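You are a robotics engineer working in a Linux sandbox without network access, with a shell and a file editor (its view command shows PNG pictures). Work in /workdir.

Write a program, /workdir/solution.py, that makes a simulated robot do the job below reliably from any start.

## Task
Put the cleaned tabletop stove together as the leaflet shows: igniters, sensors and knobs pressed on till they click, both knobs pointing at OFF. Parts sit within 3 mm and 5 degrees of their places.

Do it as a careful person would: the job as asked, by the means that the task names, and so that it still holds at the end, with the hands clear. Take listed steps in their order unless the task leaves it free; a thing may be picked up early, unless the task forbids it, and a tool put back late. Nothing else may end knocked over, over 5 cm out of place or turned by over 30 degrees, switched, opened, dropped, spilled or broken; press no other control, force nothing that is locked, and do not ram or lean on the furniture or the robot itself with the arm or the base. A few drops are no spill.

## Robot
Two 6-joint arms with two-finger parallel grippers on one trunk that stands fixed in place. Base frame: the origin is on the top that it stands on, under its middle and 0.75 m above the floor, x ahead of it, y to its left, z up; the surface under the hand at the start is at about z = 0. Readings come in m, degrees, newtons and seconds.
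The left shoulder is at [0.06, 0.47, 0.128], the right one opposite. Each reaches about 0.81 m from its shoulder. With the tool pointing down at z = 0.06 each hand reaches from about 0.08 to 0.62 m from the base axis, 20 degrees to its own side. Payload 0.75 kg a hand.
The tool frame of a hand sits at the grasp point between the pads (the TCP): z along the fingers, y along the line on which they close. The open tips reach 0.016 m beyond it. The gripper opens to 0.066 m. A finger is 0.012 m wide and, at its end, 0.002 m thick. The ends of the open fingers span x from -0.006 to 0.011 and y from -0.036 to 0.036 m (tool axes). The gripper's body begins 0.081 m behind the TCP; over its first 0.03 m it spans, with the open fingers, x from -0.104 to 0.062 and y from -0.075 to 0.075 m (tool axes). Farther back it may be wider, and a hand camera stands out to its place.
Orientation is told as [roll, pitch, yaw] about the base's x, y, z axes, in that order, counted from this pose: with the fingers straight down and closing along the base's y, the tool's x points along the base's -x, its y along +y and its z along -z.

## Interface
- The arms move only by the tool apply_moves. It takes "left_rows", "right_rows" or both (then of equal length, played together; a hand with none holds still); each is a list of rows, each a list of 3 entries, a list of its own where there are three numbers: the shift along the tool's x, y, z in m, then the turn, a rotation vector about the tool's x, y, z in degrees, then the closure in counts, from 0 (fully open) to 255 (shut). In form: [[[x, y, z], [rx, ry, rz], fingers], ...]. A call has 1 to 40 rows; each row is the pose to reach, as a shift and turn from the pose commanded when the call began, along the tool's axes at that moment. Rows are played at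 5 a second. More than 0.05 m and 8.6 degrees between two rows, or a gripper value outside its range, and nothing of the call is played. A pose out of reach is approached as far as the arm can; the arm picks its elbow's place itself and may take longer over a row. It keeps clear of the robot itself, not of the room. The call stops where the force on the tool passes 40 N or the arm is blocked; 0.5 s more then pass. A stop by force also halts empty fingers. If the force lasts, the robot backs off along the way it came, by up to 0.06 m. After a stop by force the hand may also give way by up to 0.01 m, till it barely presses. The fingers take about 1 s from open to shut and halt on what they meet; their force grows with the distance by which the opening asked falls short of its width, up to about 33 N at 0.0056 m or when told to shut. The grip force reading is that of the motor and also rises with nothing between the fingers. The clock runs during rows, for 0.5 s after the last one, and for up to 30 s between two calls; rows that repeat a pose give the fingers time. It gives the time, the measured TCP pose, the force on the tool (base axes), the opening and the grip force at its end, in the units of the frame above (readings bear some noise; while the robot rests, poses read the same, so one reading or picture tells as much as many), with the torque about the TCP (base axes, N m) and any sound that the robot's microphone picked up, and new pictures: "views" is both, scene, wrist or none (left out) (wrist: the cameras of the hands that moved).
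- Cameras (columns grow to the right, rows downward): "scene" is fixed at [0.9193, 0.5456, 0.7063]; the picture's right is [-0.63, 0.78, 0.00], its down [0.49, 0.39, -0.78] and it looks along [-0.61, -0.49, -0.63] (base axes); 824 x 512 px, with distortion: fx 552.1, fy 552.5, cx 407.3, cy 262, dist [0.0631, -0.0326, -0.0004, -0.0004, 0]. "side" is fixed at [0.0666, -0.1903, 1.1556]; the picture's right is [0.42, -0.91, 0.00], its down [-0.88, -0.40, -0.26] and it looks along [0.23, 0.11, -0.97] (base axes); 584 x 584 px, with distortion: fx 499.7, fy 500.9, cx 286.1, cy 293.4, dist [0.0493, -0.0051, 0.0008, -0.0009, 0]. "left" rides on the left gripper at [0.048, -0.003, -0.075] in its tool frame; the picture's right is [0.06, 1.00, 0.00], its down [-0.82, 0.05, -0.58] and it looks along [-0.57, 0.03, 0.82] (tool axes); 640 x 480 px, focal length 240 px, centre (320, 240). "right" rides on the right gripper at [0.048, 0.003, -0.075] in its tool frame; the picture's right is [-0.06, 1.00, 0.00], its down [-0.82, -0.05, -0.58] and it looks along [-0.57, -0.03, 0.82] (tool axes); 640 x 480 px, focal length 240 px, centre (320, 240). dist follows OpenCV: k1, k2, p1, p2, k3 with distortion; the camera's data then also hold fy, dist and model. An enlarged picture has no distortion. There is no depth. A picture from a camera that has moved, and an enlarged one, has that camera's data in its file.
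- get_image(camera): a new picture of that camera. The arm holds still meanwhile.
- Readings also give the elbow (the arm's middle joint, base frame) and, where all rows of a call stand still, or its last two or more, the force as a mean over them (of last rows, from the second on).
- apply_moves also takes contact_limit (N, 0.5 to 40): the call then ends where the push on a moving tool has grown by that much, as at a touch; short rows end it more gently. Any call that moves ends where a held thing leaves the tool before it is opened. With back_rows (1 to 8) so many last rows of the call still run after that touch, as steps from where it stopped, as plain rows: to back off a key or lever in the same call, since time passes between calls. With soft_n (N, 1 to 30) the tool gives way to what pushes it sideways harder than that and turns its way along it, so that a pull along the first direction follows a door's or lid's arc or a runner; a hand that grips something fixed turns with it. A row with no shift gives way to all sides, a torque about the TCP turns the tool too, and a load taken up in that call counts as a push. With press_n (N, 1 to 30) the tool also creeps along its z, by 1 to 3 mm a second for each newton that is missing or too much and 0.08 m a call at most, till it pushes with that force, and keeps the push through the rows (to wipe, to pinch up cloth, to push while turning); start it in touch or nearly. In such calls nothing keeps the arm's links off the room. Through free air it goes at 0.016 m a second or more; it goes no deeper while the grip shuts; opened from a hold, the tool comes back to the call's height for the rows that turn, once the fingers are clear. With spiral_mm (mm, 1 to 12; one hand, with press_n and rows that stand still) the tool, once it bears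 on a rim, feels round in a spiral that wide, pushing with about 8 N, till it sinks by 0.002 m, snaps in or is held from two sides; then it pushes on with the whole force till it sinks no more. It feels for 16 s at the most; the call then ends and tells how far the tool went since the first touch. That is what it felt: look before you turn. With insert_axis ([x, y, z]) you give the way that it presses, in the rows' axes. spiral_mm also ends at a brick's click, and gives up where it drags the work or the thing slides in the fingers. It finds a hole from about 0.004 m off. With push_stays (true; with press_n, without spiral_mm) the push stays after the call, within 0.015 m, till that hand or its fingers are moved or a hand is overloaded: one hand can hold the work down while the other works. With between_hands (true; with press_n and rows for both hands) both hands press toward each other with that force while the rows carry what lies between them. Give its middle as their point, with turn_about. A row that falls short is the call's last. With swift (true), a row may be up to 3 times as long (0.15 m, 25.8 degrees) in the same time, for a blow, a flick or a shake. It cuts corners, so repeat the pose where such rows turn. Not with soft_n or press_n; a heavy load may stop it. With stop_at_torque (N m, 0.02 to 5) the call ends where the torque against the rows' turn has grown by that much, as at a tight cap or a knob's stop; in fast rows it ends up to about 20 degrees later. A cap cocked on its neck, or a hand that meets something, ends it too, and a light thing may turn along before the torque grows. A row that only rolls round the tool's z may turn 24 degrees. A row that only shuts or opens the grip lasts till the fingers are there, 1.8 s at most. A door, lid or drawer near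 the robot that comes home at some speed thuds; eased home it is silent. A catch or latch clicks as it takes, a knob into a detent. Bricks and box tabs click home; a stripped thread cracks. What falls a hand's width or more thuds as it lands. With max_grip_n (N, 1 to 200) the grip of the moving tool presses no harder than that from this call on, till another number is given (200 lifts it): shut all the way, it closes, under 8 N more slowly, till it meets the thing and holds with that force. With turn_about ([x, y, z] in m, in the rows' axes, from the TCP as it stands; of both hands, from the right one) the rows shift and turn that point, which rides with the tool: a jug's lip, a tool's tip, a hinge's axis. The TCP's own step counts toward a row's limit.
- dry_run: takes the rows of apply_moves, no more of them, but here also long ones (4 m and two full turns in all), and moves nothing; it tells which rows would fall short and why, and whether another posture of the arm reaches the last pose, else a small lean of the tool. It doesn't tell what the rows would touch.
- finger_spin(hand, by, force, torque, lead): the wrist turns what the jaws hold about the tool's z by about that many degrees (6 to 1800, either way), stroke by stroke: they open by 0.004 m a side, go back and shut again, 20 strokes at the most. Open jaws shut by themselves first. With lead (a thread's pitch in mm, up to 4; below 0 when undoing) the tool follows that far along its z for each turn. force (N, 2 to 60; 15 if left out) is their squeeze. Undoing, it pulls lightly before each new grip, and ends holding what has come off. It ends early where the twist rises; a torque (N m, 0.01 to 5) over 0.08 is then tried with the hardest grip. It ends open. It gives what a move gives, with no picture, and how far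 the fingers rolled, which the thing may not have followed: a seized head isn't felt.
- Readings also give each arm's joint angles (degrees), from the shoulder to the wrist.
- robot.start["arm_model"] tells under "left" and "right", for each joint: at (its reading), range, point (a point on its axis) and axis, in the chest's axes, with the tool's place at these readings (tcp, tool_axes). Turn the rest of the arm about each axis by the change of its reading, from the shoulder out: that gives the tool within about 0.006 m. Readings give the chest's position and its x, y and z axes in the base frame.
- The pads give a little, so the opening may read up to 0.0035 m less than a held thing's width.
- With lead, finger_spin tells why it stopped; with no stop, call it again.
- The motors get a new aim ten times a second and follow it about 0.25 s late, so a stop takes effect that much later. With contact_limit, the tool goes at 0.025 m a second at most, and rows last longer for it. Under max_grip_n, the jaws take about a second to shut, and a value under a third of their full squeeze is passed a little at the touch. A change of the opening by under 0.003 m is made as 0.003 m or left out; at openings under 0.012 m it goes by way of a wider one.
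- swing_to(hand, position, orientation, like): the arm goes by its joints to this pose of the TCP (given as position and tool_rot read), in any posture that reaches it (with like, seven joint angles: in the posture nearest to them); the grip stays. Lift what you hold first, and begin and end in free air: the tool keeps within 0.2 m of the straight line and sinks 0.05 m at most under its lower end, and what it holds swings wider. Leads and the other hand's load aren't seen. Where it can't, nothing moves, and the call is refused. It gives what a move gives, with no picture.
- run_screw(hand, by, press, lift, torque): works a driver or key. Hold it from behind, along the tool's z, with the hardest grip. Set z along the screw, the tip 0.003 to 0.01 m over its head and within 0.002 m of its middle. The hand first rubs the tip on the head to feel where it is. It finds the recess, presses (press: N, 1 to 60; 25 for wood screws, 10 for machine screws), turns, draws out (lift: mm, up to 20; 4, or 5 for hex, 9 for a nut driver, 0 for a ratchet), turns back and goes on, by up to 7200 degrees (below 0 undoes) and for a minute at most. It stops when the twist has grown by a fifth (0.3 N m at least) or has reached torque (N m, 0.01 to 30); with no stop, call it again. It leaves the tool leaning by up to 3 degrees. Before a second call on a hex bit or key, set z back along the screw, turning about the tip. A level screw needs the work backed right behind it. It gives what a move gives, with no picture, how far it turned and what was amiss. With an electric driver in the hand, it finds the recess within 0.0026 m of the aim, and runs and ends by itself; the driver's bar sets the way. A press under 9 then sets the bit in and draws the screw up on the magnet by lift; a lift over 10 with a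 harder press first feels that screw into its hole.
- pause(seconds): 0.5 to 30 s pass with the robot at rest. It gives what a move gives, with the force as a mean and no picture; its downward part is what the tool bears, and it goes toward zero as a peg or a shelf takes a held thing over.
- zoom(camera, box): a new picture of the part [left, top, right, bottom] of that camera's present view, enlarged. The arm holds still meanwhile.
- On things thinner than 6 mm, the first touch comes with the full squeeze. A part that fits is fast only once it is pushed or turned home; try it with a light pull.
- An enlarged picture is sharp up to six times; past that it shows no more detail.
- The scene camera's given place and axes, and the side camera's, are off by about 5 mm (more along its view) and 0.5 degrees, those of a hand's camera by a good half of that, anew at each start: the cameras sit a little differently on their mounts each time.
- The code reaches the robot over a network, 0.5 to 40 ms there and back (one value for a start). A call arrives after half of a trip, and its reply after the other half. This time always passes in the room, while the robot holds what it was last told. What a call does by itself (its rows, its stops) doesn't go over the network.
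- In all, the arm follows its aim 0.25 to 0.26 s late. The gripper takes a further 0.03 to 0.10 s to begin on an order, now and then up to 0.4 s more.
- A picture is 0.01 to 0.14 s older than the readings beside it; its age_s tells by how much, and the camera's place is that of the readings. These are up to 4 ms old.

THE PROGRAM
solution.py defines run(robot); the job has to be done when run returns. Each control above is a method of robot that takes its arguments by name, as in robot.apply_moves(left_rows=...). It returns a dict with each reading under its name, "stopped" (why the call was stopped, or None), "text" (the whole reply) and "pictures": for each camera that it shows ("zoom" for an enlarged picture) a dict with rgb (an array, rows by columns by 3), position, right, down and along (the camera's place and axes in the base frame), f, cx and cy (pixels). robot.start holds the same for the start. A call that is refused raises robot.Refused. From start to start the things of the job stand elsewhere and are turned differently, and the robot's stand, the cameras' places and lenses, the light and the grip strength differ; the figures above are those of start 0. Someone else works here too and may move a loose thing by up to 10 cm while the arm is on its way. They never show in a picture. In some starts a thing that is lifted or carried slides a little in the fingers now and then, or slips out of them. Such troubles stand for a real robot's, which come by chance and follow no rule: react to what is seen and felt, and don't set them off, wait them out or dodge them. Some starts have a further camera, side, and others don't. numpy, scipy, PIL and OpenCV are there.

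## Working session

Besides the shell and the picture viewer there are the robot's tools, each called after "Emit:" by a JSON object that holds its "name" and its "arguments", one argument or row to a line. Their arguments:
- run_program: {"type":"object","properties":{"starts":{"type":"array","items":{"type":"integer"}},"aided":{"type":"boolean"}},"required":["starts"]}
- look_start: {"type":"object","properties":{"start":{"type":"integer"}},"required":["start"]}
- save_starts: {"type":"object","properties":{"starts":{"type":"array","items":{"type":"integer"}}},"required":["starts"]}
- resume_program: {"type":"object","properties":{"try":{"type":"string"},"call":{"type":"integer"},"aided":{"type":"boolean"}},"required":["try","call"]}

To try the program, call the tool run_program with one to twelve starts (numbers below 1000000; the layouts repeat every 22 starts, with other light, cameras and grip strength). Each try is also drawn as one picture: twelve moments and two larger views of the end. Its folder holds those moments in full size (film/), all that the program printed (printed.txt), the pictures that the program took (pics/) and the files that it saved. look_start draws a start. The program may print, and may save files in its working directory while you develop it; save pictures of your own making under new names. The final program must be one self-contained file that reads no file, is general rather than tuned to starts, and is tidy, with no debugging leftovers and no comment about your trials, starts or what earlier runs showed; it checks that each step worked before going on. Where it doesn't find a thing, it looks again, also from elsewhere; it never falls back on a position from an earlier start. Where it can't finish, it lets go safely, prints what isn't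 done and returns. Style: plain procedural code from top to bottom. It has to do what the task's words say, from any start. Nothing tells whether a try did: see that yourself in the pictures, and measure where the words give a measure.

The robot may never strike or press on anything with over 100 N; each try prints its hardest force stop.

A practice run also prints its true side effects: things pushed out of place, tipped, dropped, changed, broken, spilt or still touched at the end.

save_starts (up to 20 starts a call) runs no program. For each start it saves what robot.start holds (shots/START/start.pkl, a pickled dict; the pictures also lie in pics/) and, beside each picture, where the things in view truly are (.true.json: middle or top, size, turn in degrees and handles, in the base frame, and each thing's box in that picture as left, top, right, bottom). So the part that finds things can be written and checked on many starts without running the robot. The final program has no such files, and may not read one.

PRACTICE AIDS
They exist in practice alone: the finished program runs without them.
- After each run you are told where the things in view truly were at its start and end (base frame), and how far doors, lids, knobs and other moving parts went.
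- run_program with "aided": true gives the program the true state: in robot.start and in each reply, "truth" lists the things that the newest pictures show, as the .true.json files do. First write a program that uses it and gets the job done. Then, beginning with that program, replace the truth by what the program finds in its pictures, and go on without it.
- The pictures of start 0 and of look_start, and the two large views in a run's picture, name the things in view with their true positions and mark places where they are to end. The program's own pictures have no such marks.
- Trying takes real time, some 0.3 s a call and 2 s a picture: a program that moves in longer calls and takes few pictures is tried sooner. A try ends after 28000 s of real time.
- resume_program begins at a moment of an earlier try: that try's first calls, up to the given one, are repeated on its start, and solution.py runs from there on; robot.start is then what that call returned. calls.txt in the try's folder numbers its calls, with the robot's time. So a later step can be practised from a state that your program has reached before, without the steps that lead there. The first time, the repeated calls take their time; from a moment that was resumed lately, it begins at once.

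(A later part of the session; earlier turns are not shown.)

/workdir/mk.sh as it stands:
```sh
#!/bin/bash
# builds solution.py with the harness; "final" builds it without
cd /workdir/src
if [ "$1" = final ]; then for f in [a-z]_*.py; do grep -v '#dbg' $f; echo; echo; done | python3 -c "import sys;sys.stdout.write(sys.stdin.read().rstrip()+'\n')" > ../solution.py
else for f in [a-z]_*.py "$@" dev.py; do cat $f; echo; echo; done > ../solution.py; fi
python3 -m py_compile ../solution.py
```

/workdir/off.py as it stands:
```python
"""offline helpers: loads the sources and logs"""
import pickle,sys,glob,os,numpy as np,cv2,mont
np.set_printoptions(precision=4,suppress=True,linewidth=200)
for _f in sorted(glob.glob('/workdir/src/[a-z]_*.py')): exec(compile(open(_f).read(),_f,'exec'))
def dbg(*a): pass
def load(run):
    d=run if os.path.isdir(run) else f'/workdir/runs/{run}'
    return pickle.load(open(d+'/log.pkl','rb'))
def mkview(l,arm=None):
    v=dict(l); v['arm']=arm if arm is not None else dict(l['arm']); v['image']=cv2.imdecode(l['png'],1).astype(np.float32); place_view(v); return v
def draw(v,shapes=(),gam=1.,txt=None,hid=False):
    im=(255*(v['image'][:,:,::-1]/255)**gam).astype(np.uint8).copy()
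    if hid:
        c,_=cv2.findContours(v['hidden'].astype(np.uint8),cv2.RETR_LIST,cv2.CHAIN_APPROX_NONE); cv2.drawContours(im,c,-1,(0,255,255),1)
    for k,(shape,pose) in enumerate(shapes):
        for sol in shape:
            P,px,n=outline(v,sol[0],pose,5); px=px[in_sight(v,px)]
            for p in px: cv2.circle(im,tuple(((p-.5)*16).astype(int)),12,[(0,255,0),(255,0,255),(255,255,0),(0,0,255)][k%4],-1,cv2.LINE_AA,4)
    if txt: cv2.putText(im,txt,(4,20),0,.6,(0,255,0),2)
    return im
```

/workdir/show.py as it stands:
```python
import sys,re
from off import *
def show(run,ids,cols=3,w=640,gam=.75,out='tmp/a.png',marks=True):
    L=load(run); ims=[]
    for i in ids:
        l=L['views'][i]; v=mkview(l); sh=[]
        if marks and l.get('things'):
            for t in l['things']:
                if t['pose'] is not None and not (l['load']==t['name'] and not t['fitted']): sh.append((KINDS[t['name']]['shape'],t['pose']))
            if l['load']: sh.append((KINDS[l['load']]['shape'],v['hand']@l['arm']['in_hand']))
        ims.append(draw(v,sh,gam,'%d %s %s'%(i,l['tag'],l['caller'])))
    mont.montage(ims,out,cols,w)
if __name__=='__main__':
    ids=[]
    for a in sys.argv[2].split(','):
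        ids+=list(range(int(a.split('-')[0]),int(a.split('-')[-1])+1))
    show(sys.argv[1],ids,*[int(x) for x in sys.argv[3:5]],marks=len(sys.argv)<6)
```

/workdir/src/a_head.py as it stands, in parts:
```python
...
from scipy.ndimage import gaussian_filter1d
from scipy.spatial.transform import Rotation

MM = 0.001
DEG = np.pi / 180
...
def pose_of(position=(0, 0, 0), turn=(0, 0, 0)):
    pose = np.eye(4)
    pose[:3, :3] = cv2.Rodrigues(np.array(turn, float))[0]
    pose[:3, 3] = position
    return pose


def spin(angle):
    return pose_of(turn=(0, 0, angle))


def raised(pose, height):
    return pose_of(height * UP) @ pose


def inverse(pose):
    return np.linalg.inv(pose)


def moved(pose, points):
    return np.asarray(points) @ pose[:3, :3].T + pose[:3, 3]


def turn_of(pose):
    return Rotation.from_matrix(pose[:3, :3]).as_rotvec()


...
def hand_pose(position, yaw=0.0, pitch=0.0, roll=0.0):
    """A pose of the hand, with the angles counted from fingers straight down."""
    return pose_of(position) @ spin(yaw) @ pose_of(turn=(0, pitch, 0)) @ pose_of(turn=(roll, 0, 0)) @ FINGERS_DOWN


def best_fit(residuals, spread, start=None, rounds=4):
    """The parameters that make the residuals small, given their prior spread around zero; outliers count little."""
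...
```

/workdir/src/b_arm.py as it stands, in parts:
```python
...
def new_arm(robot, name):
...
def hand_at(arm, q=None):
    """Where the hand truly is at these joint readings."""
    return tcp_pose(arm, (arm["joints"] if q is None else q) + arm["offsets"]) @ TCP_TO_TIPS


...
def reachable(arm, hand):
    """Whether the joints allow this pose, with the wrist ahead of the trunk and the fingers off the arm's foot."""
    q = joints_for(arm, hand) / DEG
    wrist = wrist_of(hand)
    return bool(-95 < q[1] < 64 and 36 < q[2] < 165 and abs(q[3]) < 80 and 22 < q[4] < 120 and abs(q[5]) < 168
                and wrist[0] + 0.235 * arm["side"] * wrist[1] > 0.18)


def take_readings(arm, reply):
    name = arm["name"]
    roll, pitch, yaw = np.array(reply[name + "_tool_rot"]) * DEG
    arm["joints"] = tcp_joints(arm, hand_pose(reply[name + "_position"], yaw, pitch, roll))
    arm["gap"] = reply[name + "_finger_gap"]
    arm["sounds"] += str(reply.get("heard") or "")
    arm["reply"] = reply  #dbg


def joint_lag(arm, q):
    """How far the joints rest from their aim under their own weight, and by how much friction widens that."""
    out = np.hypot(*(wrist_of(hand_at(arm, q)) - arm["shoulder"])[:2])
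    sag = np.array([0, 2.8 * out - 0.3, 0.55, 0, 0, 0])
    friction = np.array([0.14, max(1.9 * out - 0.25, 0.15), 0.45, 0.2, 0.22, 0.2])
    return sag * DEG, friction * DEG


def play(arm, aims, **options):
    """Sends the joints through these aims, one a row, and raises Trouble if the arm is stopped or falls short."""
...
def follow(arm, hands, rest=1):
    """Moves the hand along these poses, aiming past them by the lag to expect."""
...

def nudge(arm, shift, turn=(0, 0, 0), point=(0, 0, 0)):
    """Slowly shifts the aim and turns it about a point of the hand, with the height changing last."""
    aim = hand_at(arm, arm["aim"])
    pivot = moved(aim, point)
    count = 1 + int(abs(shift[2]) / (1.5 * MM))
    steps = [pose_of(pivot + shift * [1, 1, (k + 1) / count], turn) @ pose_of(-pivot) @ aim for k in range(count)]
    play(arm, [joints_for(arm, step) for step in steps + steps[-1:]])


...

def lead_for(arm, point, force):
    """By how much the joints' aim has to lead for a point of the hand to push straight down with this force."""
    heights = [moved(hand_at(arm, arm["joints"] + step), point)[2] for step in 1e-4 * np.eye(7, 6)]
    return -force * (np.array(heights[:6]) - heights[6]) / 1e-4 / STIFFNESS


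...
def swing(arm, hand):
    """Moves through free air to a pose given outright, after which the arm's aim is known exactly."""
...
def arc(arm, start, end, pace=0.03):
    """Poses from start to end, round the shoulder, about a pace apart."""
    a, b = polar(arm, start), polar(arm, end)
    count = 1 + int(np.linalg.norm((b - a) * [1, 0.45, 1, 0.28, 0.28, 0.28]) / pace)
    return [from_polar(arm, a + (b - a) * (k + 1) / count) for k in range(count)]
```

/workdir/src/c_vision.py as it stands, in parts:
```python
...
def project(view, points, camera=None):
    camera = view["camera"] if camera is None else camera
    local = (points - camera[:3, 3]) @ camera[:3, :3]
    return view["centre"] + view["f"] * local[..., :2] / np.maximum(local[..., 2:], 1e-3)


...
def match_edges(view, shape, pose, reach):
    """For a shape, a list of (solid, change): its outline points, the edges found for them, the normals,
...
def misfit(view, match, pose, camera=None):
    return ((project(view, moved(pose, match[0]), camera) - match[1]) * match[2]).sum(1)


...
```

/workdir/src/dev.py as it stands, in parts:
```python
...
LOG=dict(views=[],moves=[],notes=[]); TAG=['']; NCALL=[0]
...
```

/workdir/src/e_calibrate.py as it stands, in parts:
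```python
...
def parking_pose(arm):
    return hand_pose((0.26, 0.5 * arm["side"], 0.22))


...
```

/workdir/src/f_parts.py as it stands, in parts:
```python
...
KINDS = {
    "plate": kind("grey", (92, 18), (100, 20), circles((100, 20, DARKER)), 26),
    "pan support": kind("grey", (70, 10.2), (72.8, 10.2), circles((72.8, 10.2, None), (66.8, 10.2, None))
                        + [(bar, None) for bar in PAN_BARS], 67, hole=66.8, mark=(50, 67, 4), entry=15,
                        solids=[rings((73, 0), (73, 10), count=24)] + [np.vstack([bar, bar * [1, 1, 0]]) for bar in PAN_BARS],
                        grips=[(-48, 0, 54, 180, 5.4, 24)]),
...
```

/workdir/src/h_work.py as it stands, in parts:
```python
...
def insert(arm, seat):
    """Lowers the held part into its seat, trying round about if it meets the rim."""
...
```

View /workdir/runs/018_start0/film.png

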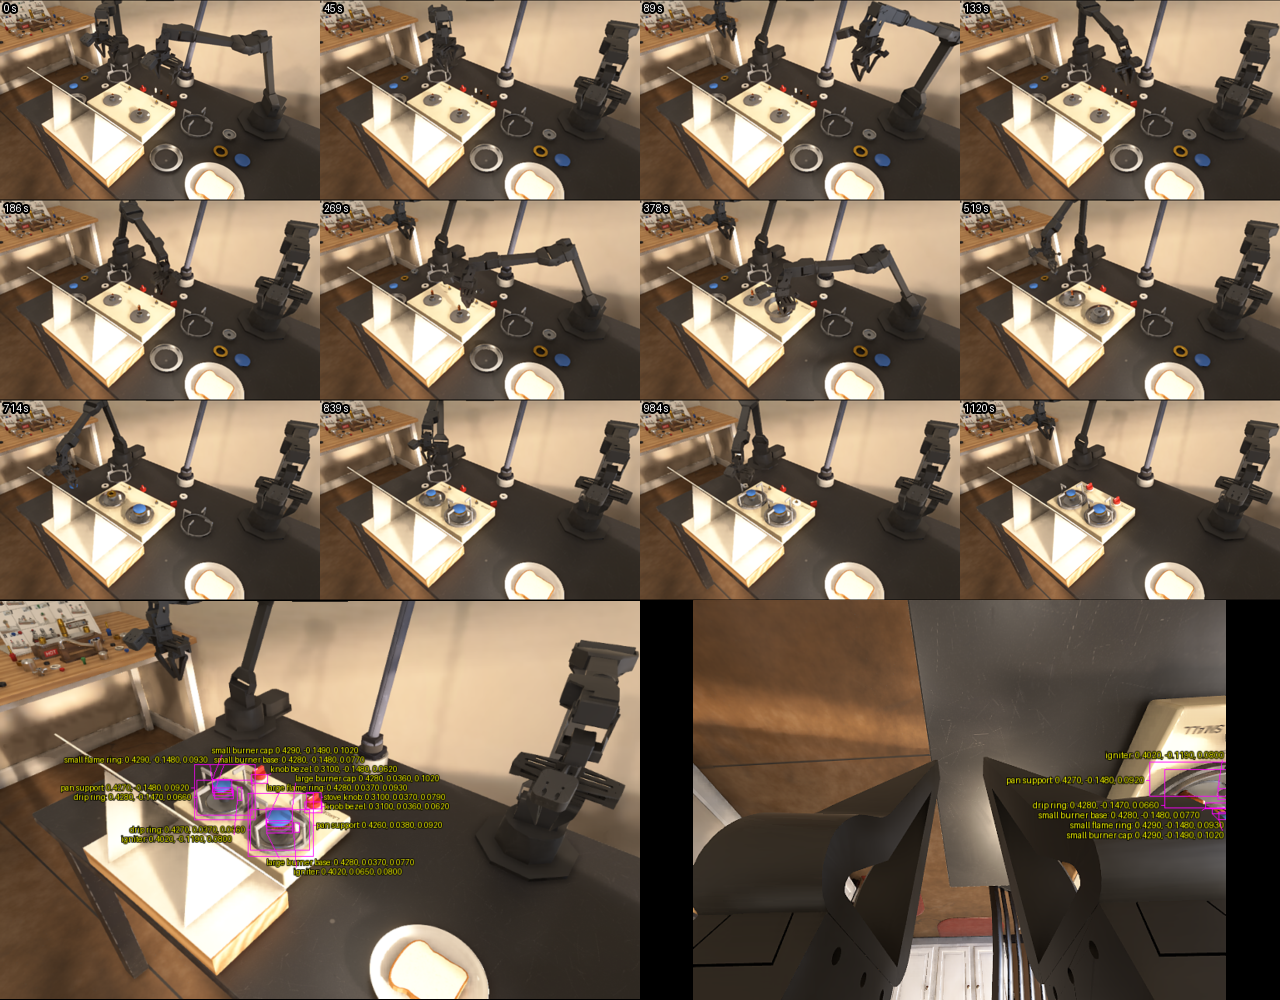

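```bash
cd /workdir && for d in runs/013* runs/014* runs/015* runs/016* runs/017* runs/018*; do echo $d $(ls -l --time-style=full-iso $d | awk '{print $9,substr($7,1,8)}' | tr '\n' ' ') $(tail -1 $d/calls.txt) $(ls $d/pics | wc -l); done; ls -l --time-style=full-iso runs/018_start0/pics | awk '{print $9,substr($7,1,8)}' | head -20; grep 'entering\|down\|==\|settle\|press' runs/018_start0/dbg.txt | sed -n '1,45p'; python3 show.py 018_start0 27,31,35,39,43,51,59,67,75,83,91,95 4 480
```

```text
runs/013_start0 calls.txt 00:00:00 film 11:42:15 film.png 00:00:00 log.pkl 11:42:02 pics 11:41:59 printed.txt 11:40:52 solution.py 11:39:17 70 96.1 s apply_moves 88
runs/013_start16 calls.txt 00:00:00 film 11:42:18 film.png 00:00:00 log.pkl 11:42:06 pics 11:42:02 printed.txt 11:40:53 solution.py 11:39:16 70 97.5 s apply_moves 88
runs/013_start17 calls.txt 00:00:00 film 11:39:50 film.png 00:00:00 log.pkl 11:39:41 pics 11:39:41 printed.txt 11:39:41 solution.py 11:39:17 8 13.5 s zoom 16
runs/014_start0 calls.txt 00:00:00 film 11:51:51 film.png 00:00:00 log.pkl 11:51:31 pics 11:51:25 printed.txt 11:51:25 solution.py 11:45:21 128 237.6 s apply_moves 156
runs/014_start11 calls.txt 00:00:00 film 11:51:18 film.png 00:00:00 log.pkl 11:50:59 pics 11:50:54 printed.txt 11:50:54 solution.py 11:45:19 119 220.8 s apply_moves 144
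runs/014_start17 calls.txt 00:00:00 film 11:50:58 film.png 00:00:00 log.pkl 11:50:39 pics 11:50:31 printed.txt 11:50:31 solution.py 11:45:19 107 206.7 s apply_moves 128
runs/015_start0 calls.txt 00:00:00 dbg.txt 12:04:54 film 12:05:32 film.png 00:00:00 log.pkl 12:04:54 pics 12:04:05 printed.txt 12:04:54 solution.py 12:00:48 86 160.4 s apply_moves 58
runs/016_start0 calls.txt 00:00:00 film 12:31:16 film.png 00:00:00 log.pkl 12:30:18 pics 12:07:07 printed.txt 12:07:07 solution.py 12:07:06 744 1079.5 s apply_moves 8
runs/017_start0 calls.txt 00:00:00 dbg.txt 12:40:43 film 12:41:09 film.png 00:00:00 log.pkl 12:40:48 pics 12:33:53 printed.txt 12:33:53 solution.py 12:33:52 152 319.8 s apply_moves 8
runs/018_start0 calls.txt 00:00:00 dbg.txt 13:16:16 film 13:17:26 film.png 00:00:00 log.pkl 13:16:24 pics 13:16:16 printed.txt 12:44:47 solution.py 12:44:46 672 1119.6 s apply_moves 200
 
000_left.json 00:00:00
000_left.png 00:00:00
000_right.json 00:00:00
000_right.png 00:00:00
000_scene.json 00:00:00
000_scene.png 00:00:00
000_side.json 00:00:00
000_side.png 00:00:00
005_left.json 00:00:00
005_left.png 00:00:00
007_left.json 00:00:00
007_left.png 00:00:00
010_left.json 00:00:00
010_left.png 00:00:00
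012_left.json 00:00:00
012_left.png 00:00:00
015_left.json 00:00:00
015_left.png 00:00:00
017_left.json 00:00:00
54 == flame sensor right 0.7 pitch -16 call 54
62 settle 3 [-0.41   0.114  0.042] [ 0.013  0.164 -0.06 ]
65 settle 3 [0.258 0.206 0.308] [ 0.004 -0.285  0.216]
73 settle 5 [ 0.4 -0.3  1.1] [-0.073  0.154 -0.149]
74 entering [ 0.   0.9 11.8] [-0.4, -0.1, 0.1]
75 entering [-0.5  1.2  8. ] [1.1, 2.0, 2.1]
76 entering [-0.4  1.3  3.8] [0.2, -0.2, 0.5]
77 down [-0.3  1.7  3. ] [-1.4, -1.9, 7.9]
78 down [0.  2.1 2.8] [-1.7, -3.8, 11.8]
79 press 4 [403.6   7.1  64.9] [-2.22, -2.7, 15.48]
80 press 8 [403.4   7.2  63.9] [-2.81, -2.79, 17.45]
84 == flame sensor right 0.0 pitch 0 call 84
92 settle 3 [0.1 1.  0.8] [ 0.169 -0.029 -0.174]
96 settle 4 [-0.012  0.544  0.392] [-0.056  0.02   0.12 ]
106 settle 7 [-0.03   0.01   0.207] [ 0.361 -0.19   0.083]
107 entering [ 1.2  1.  10.8] [-0.4, -0.5, 0.4]
108 entering [ 3.1  2.8 10.5] [-0.8, -1.1, 11.4]
109 entering [4.9 4.6 9.1] [0.5, 1.8, 13.3]
117 settle 7 [1.  0.3 1. ] [0.061 0.219 0.06 ]
118 entering [ 1.6  0.3 10.3] [-4.9, -3.0, 4.0]
119 entering [2.9 3.1 8.4] [-2.4, -1.7, 7.3]
120 entering [2.1 4.2 3.2] [-1.2, -0.4, 7.6]
121 down [2.1 4.2 3. ] [-5.2, -3.4, 14.2]
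122 press 4 [ 404.9 -174.9   64.9] [-2.92, -1.99, 17.5]
123 press 8 [ 404.9 -174.7   64.6] [-3.28, -1.98, 20.0]
124 press 12 [ 404.8 -174.7   64.4] [-2.63, -1.71, 21.89]
125 press 16 [ 404.6 -175.    62.9] [-2.81, -1.74, 23.96]
126 press 20 [ 404.5 -175.1   62.4] [-1.82, -1.21, 27.15]
127 press 24 [ 404.2 -175.3   61.9] [-0.78, 0.02, 29.48]
131 == igniter left 0.2 pitch -8 call 131
141 settle 3 [-0.321  0.001 -0.673] [-0.066 -0.051 -0.022]
144 settle 3 [-0.606 -0.544 -0.373] [-0.164 -0.01   0.066]
153 settle 6 [ 0.9 -0.3  0.4] [0.299 0.005 0.193]
154 entering [0.1 0.5 7.4] [0.0, 0.8, 2.3]
155 entering [0.3 0.6 3.6] [-0.5, 0.3, 6.5]
156 down [0.3 0.6 3.4] [-2.2, 2.5, 13.1]
157 press 4 [404.3  61.7  65.5] [-1.67, 2.27, 14.78]
158 press 8 [403.8  62.2  64.6] [-5.25, 5.89, 17.48]
162 == igniter right 0.0 pitch 0 call 162
172 settle 3 [-0.3  0.7  0.3] [ 0.075  0.172 -0.075]
179 settle 7 [ 0.1  1.  -0.6] [ 0.275 -0.275  0.025]
186 settle 4 [-0.139 -0.109 -0.349] [-0.285  0.102  0.026]
187 entering [ 0.1 -0.1  8.8] [0.7, 1.6, 2.3]
188 entering [0.2 0.  5.3] [1.4, -0.1, 1.7]
189 down [ 0.2 -0.1  3. ] [1.8, 1.1, 9.4]
```

View /workdir/tmp/a.png

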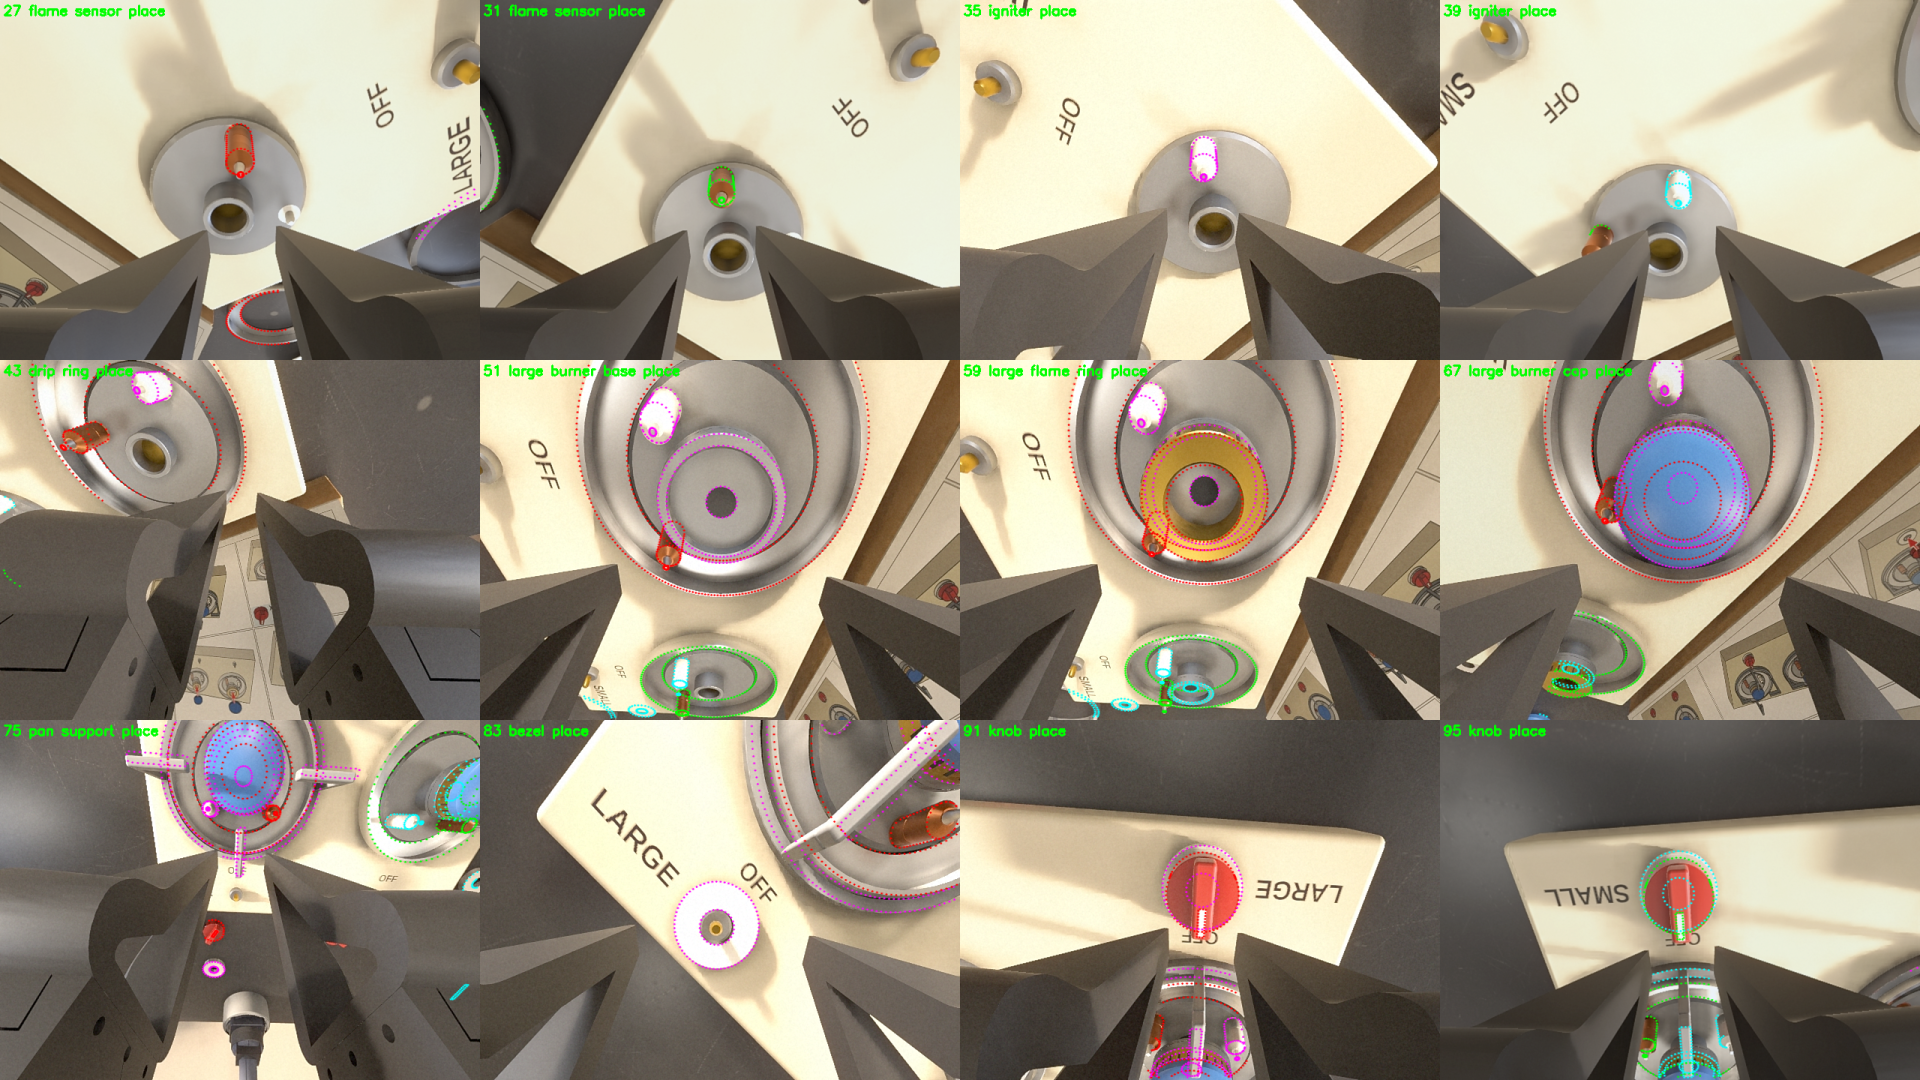

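```bash
cd /workdir && cat > tmp/drift.py <<'E'
import sys; sys.path.insert(0,'/workdir')
from off import *
def table(run):
    L=load(run); M=L['moves']; out=[]
    for n in('left','right'):
        arm=dict(shoulder=np.array([.06,.47*(1 if n=='left' else -1),.128]),offsets=np.zeros(6))
        m=[x for x in M if x['name']==n and x['aim'] is not None]
        for a,b in zip(m,m[1:]):
            R=spin(a['joints'][0])[:3,:3]
            out.append(dict(call=a['call'],name=n,R=R,aim=hand_at(arm,b['aim'])[:3,3]/MM,p=hand_at(arm,a['joints'])[:3,3]/MM,lag=(a['joints']-b['aim'])/DEG,F=np.array(a['reply'][n+'_contact_force']),tag=a['tag']))
    return sorted(out,key=lambda x:x['call'])
if __name__=='__main__':
  T=table(sys.argv[1])
  for r in sys.argv[2:]:
    lo,hi=map(int,r.split('-')); print()
    for a,b in zip(T,T[1:]):
        if lo<=b['call']<=hi: R=b['R']; print(b['call'],'daim',((b['aim']-a['aim'])@R).round(1),'dp',((b['p']-a['p'])@R).round(1),'lag',((b['p']-b['aim'])@R).round(1),b['lag'][:5].round(2),'F',(b['F']@R).round(0))
E
python3 tmp/drift.py 018_start0 98-109 173-179 471-485 541-552
```

```text
98 daim [  87.2 -250.7  107.4] dp [  87.3 -250.   103.1] lag [-0.4  0.4 -7.9] [ 0.07  1.   -0.03 -0.05  0.1 ] F [ 1. -1.  2.]
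100 daim [ -2.6  -1.  -17.9] dp [ -2.9  -0.  -13.9] lag [-0.6  1.3 -3.9] [ 0.12  0.51 -0.03  0.1   0.15] F [2. 1. 2.]
101 daim [-0.3 -1.  -9.5] dp [-0.1 -0.3 -8.7] lag [-0.4  2.  -3.1] [ 0.15  0.33  0.1   0.23 -0.09] F [2. 0. 1.]
102 daim [-0.3 -0.7 -4.3] dp [-1.1 -1.4 -4.7] lag [-1.2  1.2 -3.4] [ 0.02  0.3   0.21  0.3  -0.02] F [ 0. -0.  1.]
103 daim [ 0.7  0.4 -2.5] dp [ 0.2 -1.5 -2.5] lag [-1.6 -0.7 -3.4] [-0.12  0.23  0.32  0.07 -0.04] F [-0. -0.  1.]
104 daim [ 0.5  1.7 -0. ] dp [-0.4  2.1 -1.8] lag [-2.5 -0.3 -5.2] [-0.04  0.24  0.65  0.01 -0.28] F [-1.  0. -0.]
105 daim [0.8 0.  1.8] dp [-0.8  0.  -0.5] lag [-4.1 -0.3 -7.4] [ 0.    0.34  0.94 -0.08 -0.27] F [-4.  1. -1.]
106 daim [1.4 0.  2.2] dp [1.8 0.  2. ] lag [-3.7 -0.3 -7.6] [ 0.03  0.53  0.68 -0.14 -0.05] F [-5. -1. -0.]
107 daim [ 0. -0. -5.] dp [ 1.5 -0.  -2. ] lag [-2.2 -0.2 -4.7] [ 0.02  0.52  0.11 -0.12  0.33] F [-1. -0.  0.]
108 daim [ 0. -0. -5.] dp [ 2.5  0.1 -0.2] lag [ 0.3 -0.1  0.1] [ 0.01  0.31 -0.51 -0.04  0.56] F [-1. -0. 11.]
109 daim [ 0. -0. -5.] dp [ 2.5  0.2 -1.3] lag [2.8 0.1 3.7] [ 0.04  0.06 -0.84 -0.06  0.44] F [ 2.  1. 13.]

173 daim [  0.5   0.3 -12.8] dp [  1.1   0.5 -13.2] lag [-0.6 -1.3 -2.2] [ 0.08  0.4  -0.17 -0.6   0.25] F [ 0. -0.  1.]
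174 daim [-0.4 -0.1 -4.9] dp [-0.   0.7 -5. ] lag [-0.2 -0.5 -2.3] [ 0.07  0.55 -0.37 -0.32  0.42] F [ 1. -0.  1.]
175 daim [-0.4 -0.7 -3.1] dp [-1.7  0.1 -4. ] lag [-1.5  0.3 -3.3] [ 0.13  0.4   0.07 -0.2   0.07] F [0. 1. 1.]
176 daim [ 1.  -0.8  0.9] dp [-0.1 -0.6  0.1] lag [-2.7  0.6 -4.1] [ 0.13  0.31  0.4  -0.11 -0.16] F [-1. -0.  1.]
177 daim [ 1.1 -0.3  0.8] dp [-0.2 -0.4 -0.1] lag [-4.   0.5 -5. ] [ 0.1   0.26  0.7  -0.06 -0.29] F [-2.  0. -0.]
178 daim [ 1.3 -0.   0.9] dp [-0.5 -0.   0. ] lag [-5.8  0.5 -5.9] [ 0.03  0.16  1.06  0.09 -0.37] F [-3.  1.  1.]
179 daim [1.7 0.  0.9] dp [ 1.2 -0.2  1.5] lag [-6.3  0.3 -5.3] [-0.02  0.13  0.97  0.15 -0.06] F [-3.  0.  0.]

471 daim [-0.6  1.2 -3. ] dp [-0.6  0.3 -7.5] lag [  0.6  -2.1 -26.4] [-0.16  2.72  0.12 -0.16  0.28] F [8. 0. 0.]
472 daim [0.  1.  2.7] dp [-0.4  0.2  1.7] lag [  0.2  -2.9 -27.4] [-0.21  2.58  0.55 -0.25  0.07] F [ 7. -0. -2.]
473 daim [  0.2   0.8 -17. ] dp [ -0.7   1.6 -15.2] lag [ -0.7  -2.1 -25.6] [-0.11  2.45  0.43 -0.29  0.13] F [ 7.  1. -2.]
474 daim [ 0.5 -0.5 -7.9] dp [ 0.6  0.6 -6.3] lag [ -0.5  -1.  -23.9] [ 0.05  2.53 -0.03 -0.4   0.39] F [ 7. -1. -1.]
475 daim [-0.1 -0.9 -4.2] dp [-0.6 -0.1 -5.4] lag [ -1.   -0.2 -25.2] [ 0.19  2.59  0.07 -0.53  0.37] F [ 8. -1. -2.]
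476 daim [ 0.5 -0.8 -1.4] dp [ 0.  -0.1 -0.5] lag [ -1.5   0.5 -24.2] [ 0.29  2.47  0.09 -0.6   0.42] F [ 6. -0. -2.]
477 daim [ 0.4 -0.8 -1. ] dp [ 0.7 -0.7 -0.2] lag [ -1.3   0.5 -23.4] [ 0.11  2.47 -0.01 -0.14  0.48] F [ 7. -0. -2.]
478 daim [-0.1 -0.4 -1. ] dp [-0.1 -0.1  0.1] lag [ -1.2   0.8 -22.4] [ 0.09  2.5  -0.24 -0.01  0.68] F [ 6.  0. -1.]
479 daim [-0.1 -0.3 -1.1] dp [-0.5 -0.7 -4.4] lag [ -1.6   0.4 -25.7] [ 0.11  2.27  0.78 -0.16 -0.23] F [ 8.  0. -2.]
480 daim [0.2 0.4 3.4] dp [-0.7 -0.2  1.4] lag [ -2.5  -0.2 -27.8] [ 0.03  2.14  1.39 -0.12 -0.54] F [ 0. -1. -4.]
481 daim [0.8 0.6 2.1] dp [0.8 0.1 7.1] lag [ -2.4  -0.6 -22.7] [-0.04  1.88  0.91 -0.06 -0.04] F [-2. -0. -4.]
482 daim [ 0.1  0.4 -3.1] dp [0.8 0.1 0.3] lag [ -1.7  -0.9 -19.4] [-0.09  1.82  0.39 -0.03  0.23] F [ 3.  1. -1.]
483 daim [-0.7  0.3 -3.3] dp [-0.5 -0.1 -0.5] lag [ -1.5  -1.4 -16.6] [-0.14  1.89 -0.25 -0.03  0.76] F [ 4. -0. -1.]
484 daim [-0.2  0.4 -2.9] dp [-0.6  0.2 -4.4] lag [ -1.9  -1.6 -18.1] [-0.19  1.75  0.27  0.05  0.34] F [ 4.  0. -1.]
485 daim [-0. -0. -5.] dp [-0.1  0.3 -5.5] lag [ -1.9  -1.3 -18.6] [-0.18  1.84  0.21  0.09  0.37] F [ 4.  1. -2.]

542 daim [ -0.5   0.4 -19.3] dp [  0.2  -0.3 -15.4] lag [-1.3 -1.5 -4. ] [-0.23  0.61 -0.19  0.13  0.53] F [ 0. -0.  1.]
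543 daim [ -0.7   0.6 -10.1] dp [ -0.4   1.5 -11.5] lag [-1.  -0.6 -5.5] [-0.1   0.59  0.09  0.07  0.06] F [2. 1. 1.]
544 daim [-0.4 -0.5 -3.2] dp [-1.6 -0.4 -5.2] lag [-2.3 -0.6 -7.5] [-0.14  0.56  0.57  0.18 -0.18] F [0. 0. 1.]
545 daim [ 0.9 -0.2 -0.1] dp [ 0.  -0.5 -0.2] lag [-3.2 -0.9 -7.6] [-0.2   0.48  0.76  0.26 -0.12] F [-1. -0.  0.]
546 daim [0.9 0.2 0.1] dp [ 0.6 -0.6  0.1] lag [-3.6 -1.7 -7.6] [-0.29  0.4   0.9   0.24 -0.16] F [-6.  0. -1.]
547 daim [0.5 0.7 0. ] dp [0.1 0.5 0.2] lag [-3.9 -1.8 -7.5] [-0.25  0.38  0.88  0.11 -0.06] F [-4.  0. -1.]
548 daim [ 0.  0. -5.] dp [ 1.9 -0.1 -1.5] lag [-2. -2. -4.] [-0.26  0.3   0.32  0.07  0.13] F [-1. -0.  1.]
549 daim [ 0.  0. -5.] dp [-0.1  1.3 -2.5] lag [-2.1 -0.6 -1.5] [-0.13  0.31 -0.16  0.11  0.72] F [-4.  0.  6.]
550 daim [ 0. -0. -5.] dp [-0.5  0.5 -0.9] lag [-2.7 -0.1  2.6] [-0.12 -0.05 -0.32  0.23  1.17] F [-3. -2. 14.]
551 daim [ 1.2 -3.1 40.5] dp [-1.1 -1.3 15.7] lag [ -4.9   1.7 -22.2] [ 0.2   1.81  1.29 -0.01 -0.52] F [ 1.  0. -2.]
552 daim [ 0.7  1.1 -6.6] dp [ 1.1 -0.2  1. ] lag [ -4.5   0.4 -14.7] [ 0.09  1.4   0.5  -0.11  0.36] F [-3.  0. -1.]
```

```bash
cd /workdir && python3 - <<'E'
s=open('src/b_arm.py').read()
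a=s.index('def nudge'); b=s.index('def lead_for')
s=s[:a]+'''def step_down(arm, goal, point):
    """Brings a point of the hand slowly to its place at a lower pose.

    Shoulder, elbow and wrist only turn on the way they turn in a descent, so that their friction keeps its sign.
    """
    def miss(q):
        hand = hand_at(arm, q)
        return np.r_[(moved(goal, point) - moved(hand, point)) / (0.2, 0.2, 0.6) / MM, turn_of(goal @ inverse(hand)) / DEG]

    q = arm["joints"]
    slope = np.array([miss(q) - miss(q + step) for step in 1e-5 * np.eye(6)]).T / 1e-5
    step = lsq_linear(slope, miss(q), ([-1, 0, 0, 0, -1, -1], [1, 1, 1, 1e-9, 0, 1]), "bvls").x
    start = np.where([0, 1, 1, 0, 1, 0], arm["aim"], q + joint_lag(arm, q)[1] * np.tanh(step / (0.04 * DEG)))
    count = 2 + int(max(moved(hand_at(arm), point)[2] - moved(goal, point)[2], 0) / (3 * MM))
    play(arm, [start + step * min((k + 1) / count, 1) for k in range(count + 1)])


def lower(arm, goal, point=(0, 0, 0)):
    """Lowers the hand to a pose in ever shorter steps."""
    for _ in range(9):
        height = moved(hand_at(arm), point)[2] - moved(goal, point)[2]
        if height < 1 * MM:
            break
        step_down(arm, raised(goal, max(0.5 * height - 1.5 * MM, 0)), point)
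    dbg('lowered',_,(moved(hand_at(arm), point) - moved(goal, point))/MM,turn_of(hand_at(arm) @ inverse(goal))/DEG)  #dbg


'''+s[b:]
s=s.replace('''    arm["sounds"] +=''','''    arm["push"] = reply[name + "_contact_force"][2]\n    arm["sounds"] +=''')
open('src/b_arm.py','w').write(s)
s=open('src/a_head.py').read()
s=s.replace("from scipy.spatial","from scipy.optimize import lsq_linear\nfrom scipy.spatial")
open('src/a_head.py','w').write(s)
E
cat > src/exp5.py <<'E'
def run(robot):
    arms=[new_arm(robot,n) for n in('left','right')]
    for arm in arms: swing(arm,parking_pose(arm))
    rng=np.random.default_rng(2); R=LOG['R']=[]
    for arm in arms:
        n=0
        while n<9:
            p=np.array([rng.uniform(.2,.42),rng.uniform(-.05,.35)*arm['side'],.14]); d=p-arm['shoulder']
            P=hand_pose(p,np.arctan2(d[1],d[0])+rng.uniform(-1.5,1.5),rng.choice([0,-8,-16])*DEG)
            if not (reachable(arm,P) and reachable(arm,raised(P,.06))): continue
            n+=1
            follow(arm,arc(arm,hand_at(arm),raised(P,.06))+arc(arm,raised(P,.06),raised(P,.03)))
            dbg('start',arm['joints']/DEG,(hand_at(arm)-P)[:3,3]/MM)
            lower(arm,P)
            for k in range(3):
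                step_down(arm,raised(P,hand_at(arm)[2,3]-P[2,3]-2.5*MM),(0,0,0)); e=(hand_at(arm)-P)[:3,3]/MM@spin(arm['joints'][0])[:3,:3]; R.append(e); dbg('   ',e,arm['push'])
            follow(arm,arc(arm,hand_at(arm),raised(P,.06)))
        follow(arm,arc(arm,hand_at(arm),parking_pose(arm)))
E
./mk.sh exp5.py; python3 - <<'E'
from off import *
L=load('018_start0'); V=[mkview(l) for l in L['views'][39:52:4]+L['views'][42:51:4]]
for t in L['things']:
    if t['name'] in('igniter','flame sensor'):
        sh=KINDS[t['name']]['shape']; x=np.zeros(3)
        for reach in (5,3,2,2):
            ms=[(v,match_edges(v,sh,pose_of(x)@t['pose'],reach)) for v in V]
            x=best_fit(lambda y:np.concatenate([misfit(v,m,pose_of(y)@t['pose']) for v,m in ms]),[.003]*3,x)
        print(t['name'],x/MM,[len(m[0]) for v,m in ms])
ims=[]
for i in (27,31,35,39):
    l=L['views'][i]; v=mkview(l); t=[t for t in l['things'] if t['name']==l['tag']]; t=min(t,key=lambda t:np.linalg.norm(t['pose'][:3,3]-v['hand'][:3,3]))
    c=project(v,moved(t['pose'],(0,0,.017))).astype(int); 
    for sh in ([],[(KINDS[t['name']]['shape'],t['pose'])]):
        ims.append(cv2.resize(draw(v,sh,1.5)[c[1]-55:c[1]+55,c[0]-40:c[0]+40],None,fx=3,fy=3,interpolation=cv2.INTER_CUBIC))
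cv2.imwrite('tmp/a.png',np.hstack(ims))
E
```

```text
flame sensor [-0.1126 -0.2782  0.1894] [0, 76, 10, 84, 77, 2, 7]
flame sensor [-0.0624  0.0439  1.6386] [10, 0, 83, 48, 0, 49, 19]
igniter [0.1692 0.5374 2.4773] [0, 76, 0, 98, 49, 0, 104]
igniter [-0.0593 -0.0083  0.7152] [97, 7, 75, 67, 5, 69, 79]
```

Emit:
{"name": "run_program", "arguments": {
  "starts": [0,5],
  "aided": true
}}

```text
start 0: the program ran to its end; ended at 284 s after 165 calls; force stops 0; side effects: none; picture: runs/019_start0/film.png
truly, at the start (base frame, m): drip ring middle [0.502, 0.245, 0.008], turned -85.0 degrees; large burner base middle [0.244, 0.388, 0.014], turned -118.0 degrees; large flame ring middle [0.341, 0.398, 0.008], turned -87.0 degrees; large burner cap middle [0.323, 0.48, 0.007], turned -78.0 degrees; pan support middle [0.268, 0.241, 0.034], turned -89.0 degrees; knob bezel middle [0.122, 0.071, 0.004], turned -58.0 degrees; drip ring middle [0.527, -0.347, 0.008], turned -93.0 degrees; small burner base middle [0.277, -0.49, 0.014], turned -106.0 degrees; small flame ring middle [0.357, -0.485, 0.008], turned -74.0 degrees; small burner cap middle [0.443, -0.473, 0.007], turned -85.0 degrees; pan support middle [0.205, -0.351, 0.034], turned -95.0 degrees; knob bezel middle [0.325, -0.337, 0.004], turned -101.0 degrees; igniter middle [0.183, -0.075, 0.017], turned -176.0 degrees; flame sensor middle [0.186, 0.012, 0.017], turned -143.0 degrees; stove knob middle [0.213, 0.071, 0.013], turned -121.0 degrees; igniter middle [0.246, -0.048, 0.017], turned -175.0 degrees
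truly, at the end (base frame, m): drip ring middle [0.502, 0.245, 0.008], turned -85.0 degrees; large burner base middle [0.244, 0.388, 0.014], turned -118.0 degrees; large flame ring middle [0.341, 0.398, 0.008], turned -87.0 degrees; large burner cap middle [0.323, 0.48, 0.007], turned -78.0 degrees; pan support middle [0.268, 0.241, 0.034], turned -89.0 degrees; knob bezel middle [0.122, 0.071, 0.004], turned -58.0 degrees; drip ring middle [0.527, -0.347, 0.008], turned -93.0 degrees; small burner base middle [0.277, -0.49, 0.014], turned -106.0 degrees; small flame ring middle [0.357, -0.485, 0.008], turned -74.0 degrees; small burner cap middle [0.443, -0.473, 0.007], turned -85.0 degrees; pan support middle [0.205, -0.351, 0.034], turned -95.0 degrees; knob bezel middle [0.325, -0.337, 0.004], turned -101.0 degrees; igniter middle [0.183, -0.075, 0.017], turned -176.0 degrees; flame sensor middle [0.186, 0.012, 0.017], turned -143.0 degrees; stove knob middle [0.213, 0.071, 0.013], turned -121.0 degrees; igniter middle [0.246, -0.048, 0.017], turned -175.0 degrees

start 5: the program ran to its end; ended at 276 s after 163 calls; force stops 0; side effects: none; picture: runs/019_start5/film.png
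truly, at the start (base frame, m): drip ring middle [0.532, 0.252, 0.008], turned -87.0 degrees; large burner base middle [0.165, 0.312, 0.014], turned -112.0 degrees; large flame ring middle [0.343, 0.353, 0.008], turned -97.0 degrees; large burner cap middle [0.213, 0.476, 0.007], turned -108.0 degrees; pan support middle [0.296, 0.234, 0.034], turned -90.0 degrees; knob bezel middle [0.17, 0.133, 0.004], turned -97.0 degrees; drip ring middle [0.497, -0.346, 0.008], turned -89.0 degrees; small burner base middle [0.22, -0.498, 0.014], turned -90.0 degrees; small flame ring middle [0.427, -0.479, 0.008], turned -89.0 degrees; small burner cap middle [0.509, -0.463, 0.007], turned -66.0 degrees; pan support middle [0.266, -0.361, 0.034], turned -91.0 degrees; knob bezel middle [0.111, -0.122, 0.004], turned -58.0 degrees; igniter middle [0.251, -0.146, 0.017], turned 145.0 degrees; flame sensor middle [0.188, -0.023, 0.017], turned 180.0 degrees; stove knob middle [0.179, 0.058, 0.013], turned -143.0 degrees; igniter middle [0.24, -0.186, 0.017], turned -165.0 degrees
truly, at the end (base frame, m): drip ring middle [0.532, 0.252, 0.008], turned -87.0 degrees; large burner base middle [0.165, 0.312, 0.014], turned -112.0 degrees; large flame ring middle [0.343, 0.353, 0.008], turned -97.0 degrees; large burner cap middle [0.213, 0.476, 0.007], turned -108.0 degrees; pan support middle [0.296, 0.234, 0.034], turned -90.0 degrees; knob bezel middle [0.17, 0.133, 0.004], turned -97.0 degrees; drip ring middle [0.497, -0.346, 0.008], turned -89.0 degrees; small burner base middle [0.22, -0.498, 0.014], turned -90.0 degrees; small flame ring middle [0.427, -0.479, 0.008], turned -89.0 degrees; small burner cap middle [0.509, -0.463, 0.007], turned -66.0 degrees; pan support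 middle [0.266, -0.361, 0.034], turned -91.0 degrees; knob bezel middle [0.111, -0.122, 0.004], turned -58.0 degrees; igniter middle [0.251, -0.146, 0.017], turned 145.0 degrees; flame sensor middle [0.188, -0.023, 0.017], turned 180.0 degrees; stove knob middle [0.179, 0.058, 0.013], turned -143.0 degrees; igniter middle [0.24, -0.186, 0.017], turned -165.0 degrees
```

View /workdir/tmp/a.png

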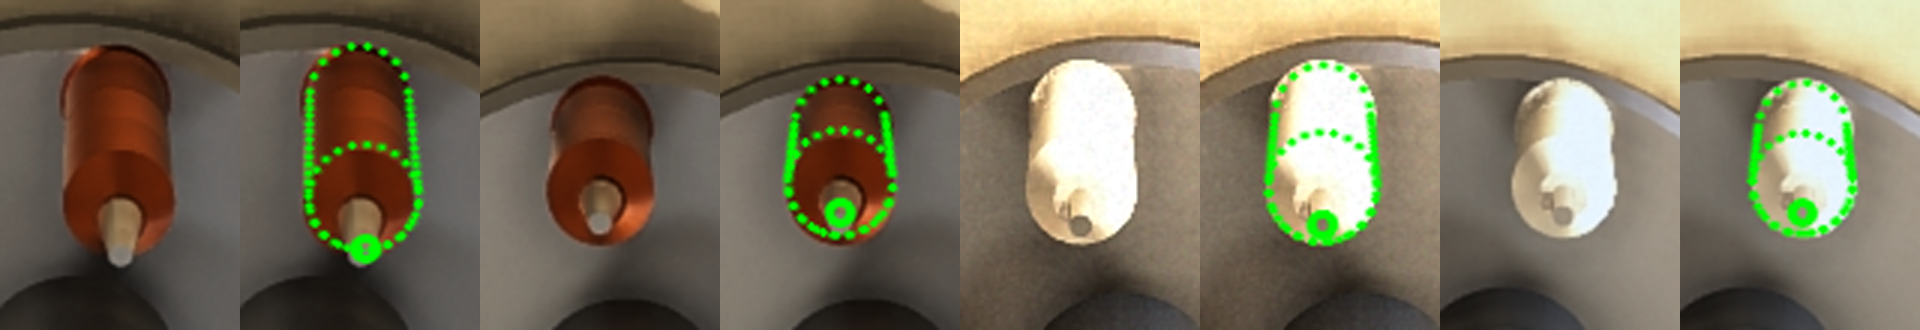

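```bash
cd /workdir; head -45 runs/019_start0/dbg.txt; python3 - <<'E'
from off import *
for r in('019_start0','019_start5'):
    R=np.array(load(r)['R']).reshape(-1,3,3); print(R.mean(0),R.std(0),np.sort(np.hypot(R[:,1,0],R[:,1,1])).round(1),sep='\n')
E
```

```text
3 start [-66.5  14.2  79.3   6.7  81.9 -57.6] [ 0.   0.1 31.6]
7 lowered 4 [ 0.5 -0.  -1.9] [-0.064  0.214  0.025]
8     [ 0.5  0.5 -3.6] 1.4
9     [-0.  -0.8 -6.3] 1.4
10     [ 0.2 -0.9 -7.5] 1.6
12 start [-40.6   0.2  97.5   0.1  82.2  52.9] [ 0.4  0.2 31.2]
16 lowered 4 [0.445 0.196 0.207] [ 0.1   -0.007 -0.114]
17     [-1.   0.3 -2.5] 1.0
18     [-0.5  0.4 -4. ] 1.4
19     [ 0.3  0.2 -7.1] 1.2
21 start [-69.4  16.2  75.8  -0.   87.4 -26.8] [ 0.6 -1.6 33. ]
24 lowered 3 [-0.203  0.272  0.579] [-0.129 -0.289  0.182]
25     [-0.3 -0.2 -1.4] 0.5
26     [-0.4 -0.2 -3.7] 1.3
27     [ 0.4 -0.  -7.5] 1.6
29 start [-65.5   1.7  96.6   4.2  75.1 -31.8] [-0.9  0.6 27.7]
33 lowered 4 [-0.3 -0.4  0.9] [-0.082  0.056 -0.118]
34     [ 0.7 -0.7 -1.5] 1.8
35     [ 0.1 -0.6 -5.1] 1.0
36     [ 0.1 -0.5 -6.5] 2.4
38 start [-58.2  -1.3 100.9  15.9  80.5 -92.1] [-2.4 -1.4 29.7]
41 lowered 3 [-0.285 -0.11   0.431] [-0.015  0.577  0.095]
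42     [-0.3 -0.5 -3.1] 0.3
43     [ 1.1 -0.5 -5.1] 2.0
44     [-0.5 -0.6 -7.7] 1.3
46 start [-59.9  17.7  74.8  -8.2  73.5  30.9] [-0.8  1.4 34.1]
49 lowered 3 [ 0.4  0.8 -1.4] [ 0.303 -0.286  0.224]
50     [-0.1  1.  -2.4] 1.4
51     [-0.4  0.3 -4.7] 0.8
52     [-0.2  0.3 -5.8] 1.2
54 start [-41.7 -16.5 116.8  14.   71.1 -59.6] [ 0.8 -0.4 29.7]
57 lowered 3 [ 0.138 -0.464 -0.468] [-0.193  0.363  0.14 ]
58     [-0.3 -0.4 -2.4] 1.9
59     [ 0.8 -0.5 -5.6] 1.5
60     [ 0.1 -0.5 -7.8] 0.4
62 start [-43.7  24.7  62.5   0.1  92.5 -33.1] [ 0.1  1.  34.4]
66 lowered 4 [ 0.119  0.012 -0.093] [0.117 0.08  0.003]
67     [-0.1  0.2 -2.8] 0.8
68     [-0.3 -0.1 -4.7] 1.2
69     [ 0.2  0.1 -6.6] 1.5
71 start [-68.5  27.9  58.4  -6.3  89.4  53.6] [ 2.5 -0.4 29.4]
75 lowered 4 [-0.3  0.2 -1.6] [ 0.369 -0.352 -0.134]
76     [-0.4  0.4 -5.1] 0.6
77     [-0.3  0.5 -6. ] 0.5
78     [ 0.2  0.5 -6.8] 1.6
[[-0.0186 -0.046  -2.3895]
 [ 0.209  -0.1531 -4.7955]
 [-0.0052 -0.1787 -7.2245]]
[[0.5541 0.4498 1.277 ]
 [0.5219 0.4376 1.45  ]
 [0.4869 0.3991 1.4733]]
[0.2 0.3 0.3 0.4 0.5 0.5 0.6 0.6 0.7 0.7 0.8 0.8 0.8 0.9 0.9 1.  1.  1.2]
[[-0.0462 -0.2273 -1.986 ]
 [-0.1095 -0.1273 -4.2194]
 [ 0.2153 -0.0754 -6.2935]]
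[[0.5438 0.5061 1.0806]
 [0.3846 0.4283 1.5643]
 [0.5041 0.3219 2.255 ]]
[0.  0.1 0.3 0.3 0.3 0.4 0.4 0.4 0.5 0.5 0.5 0.5 0.6 0.7 0.7 0.7 1.1 1.3]
```

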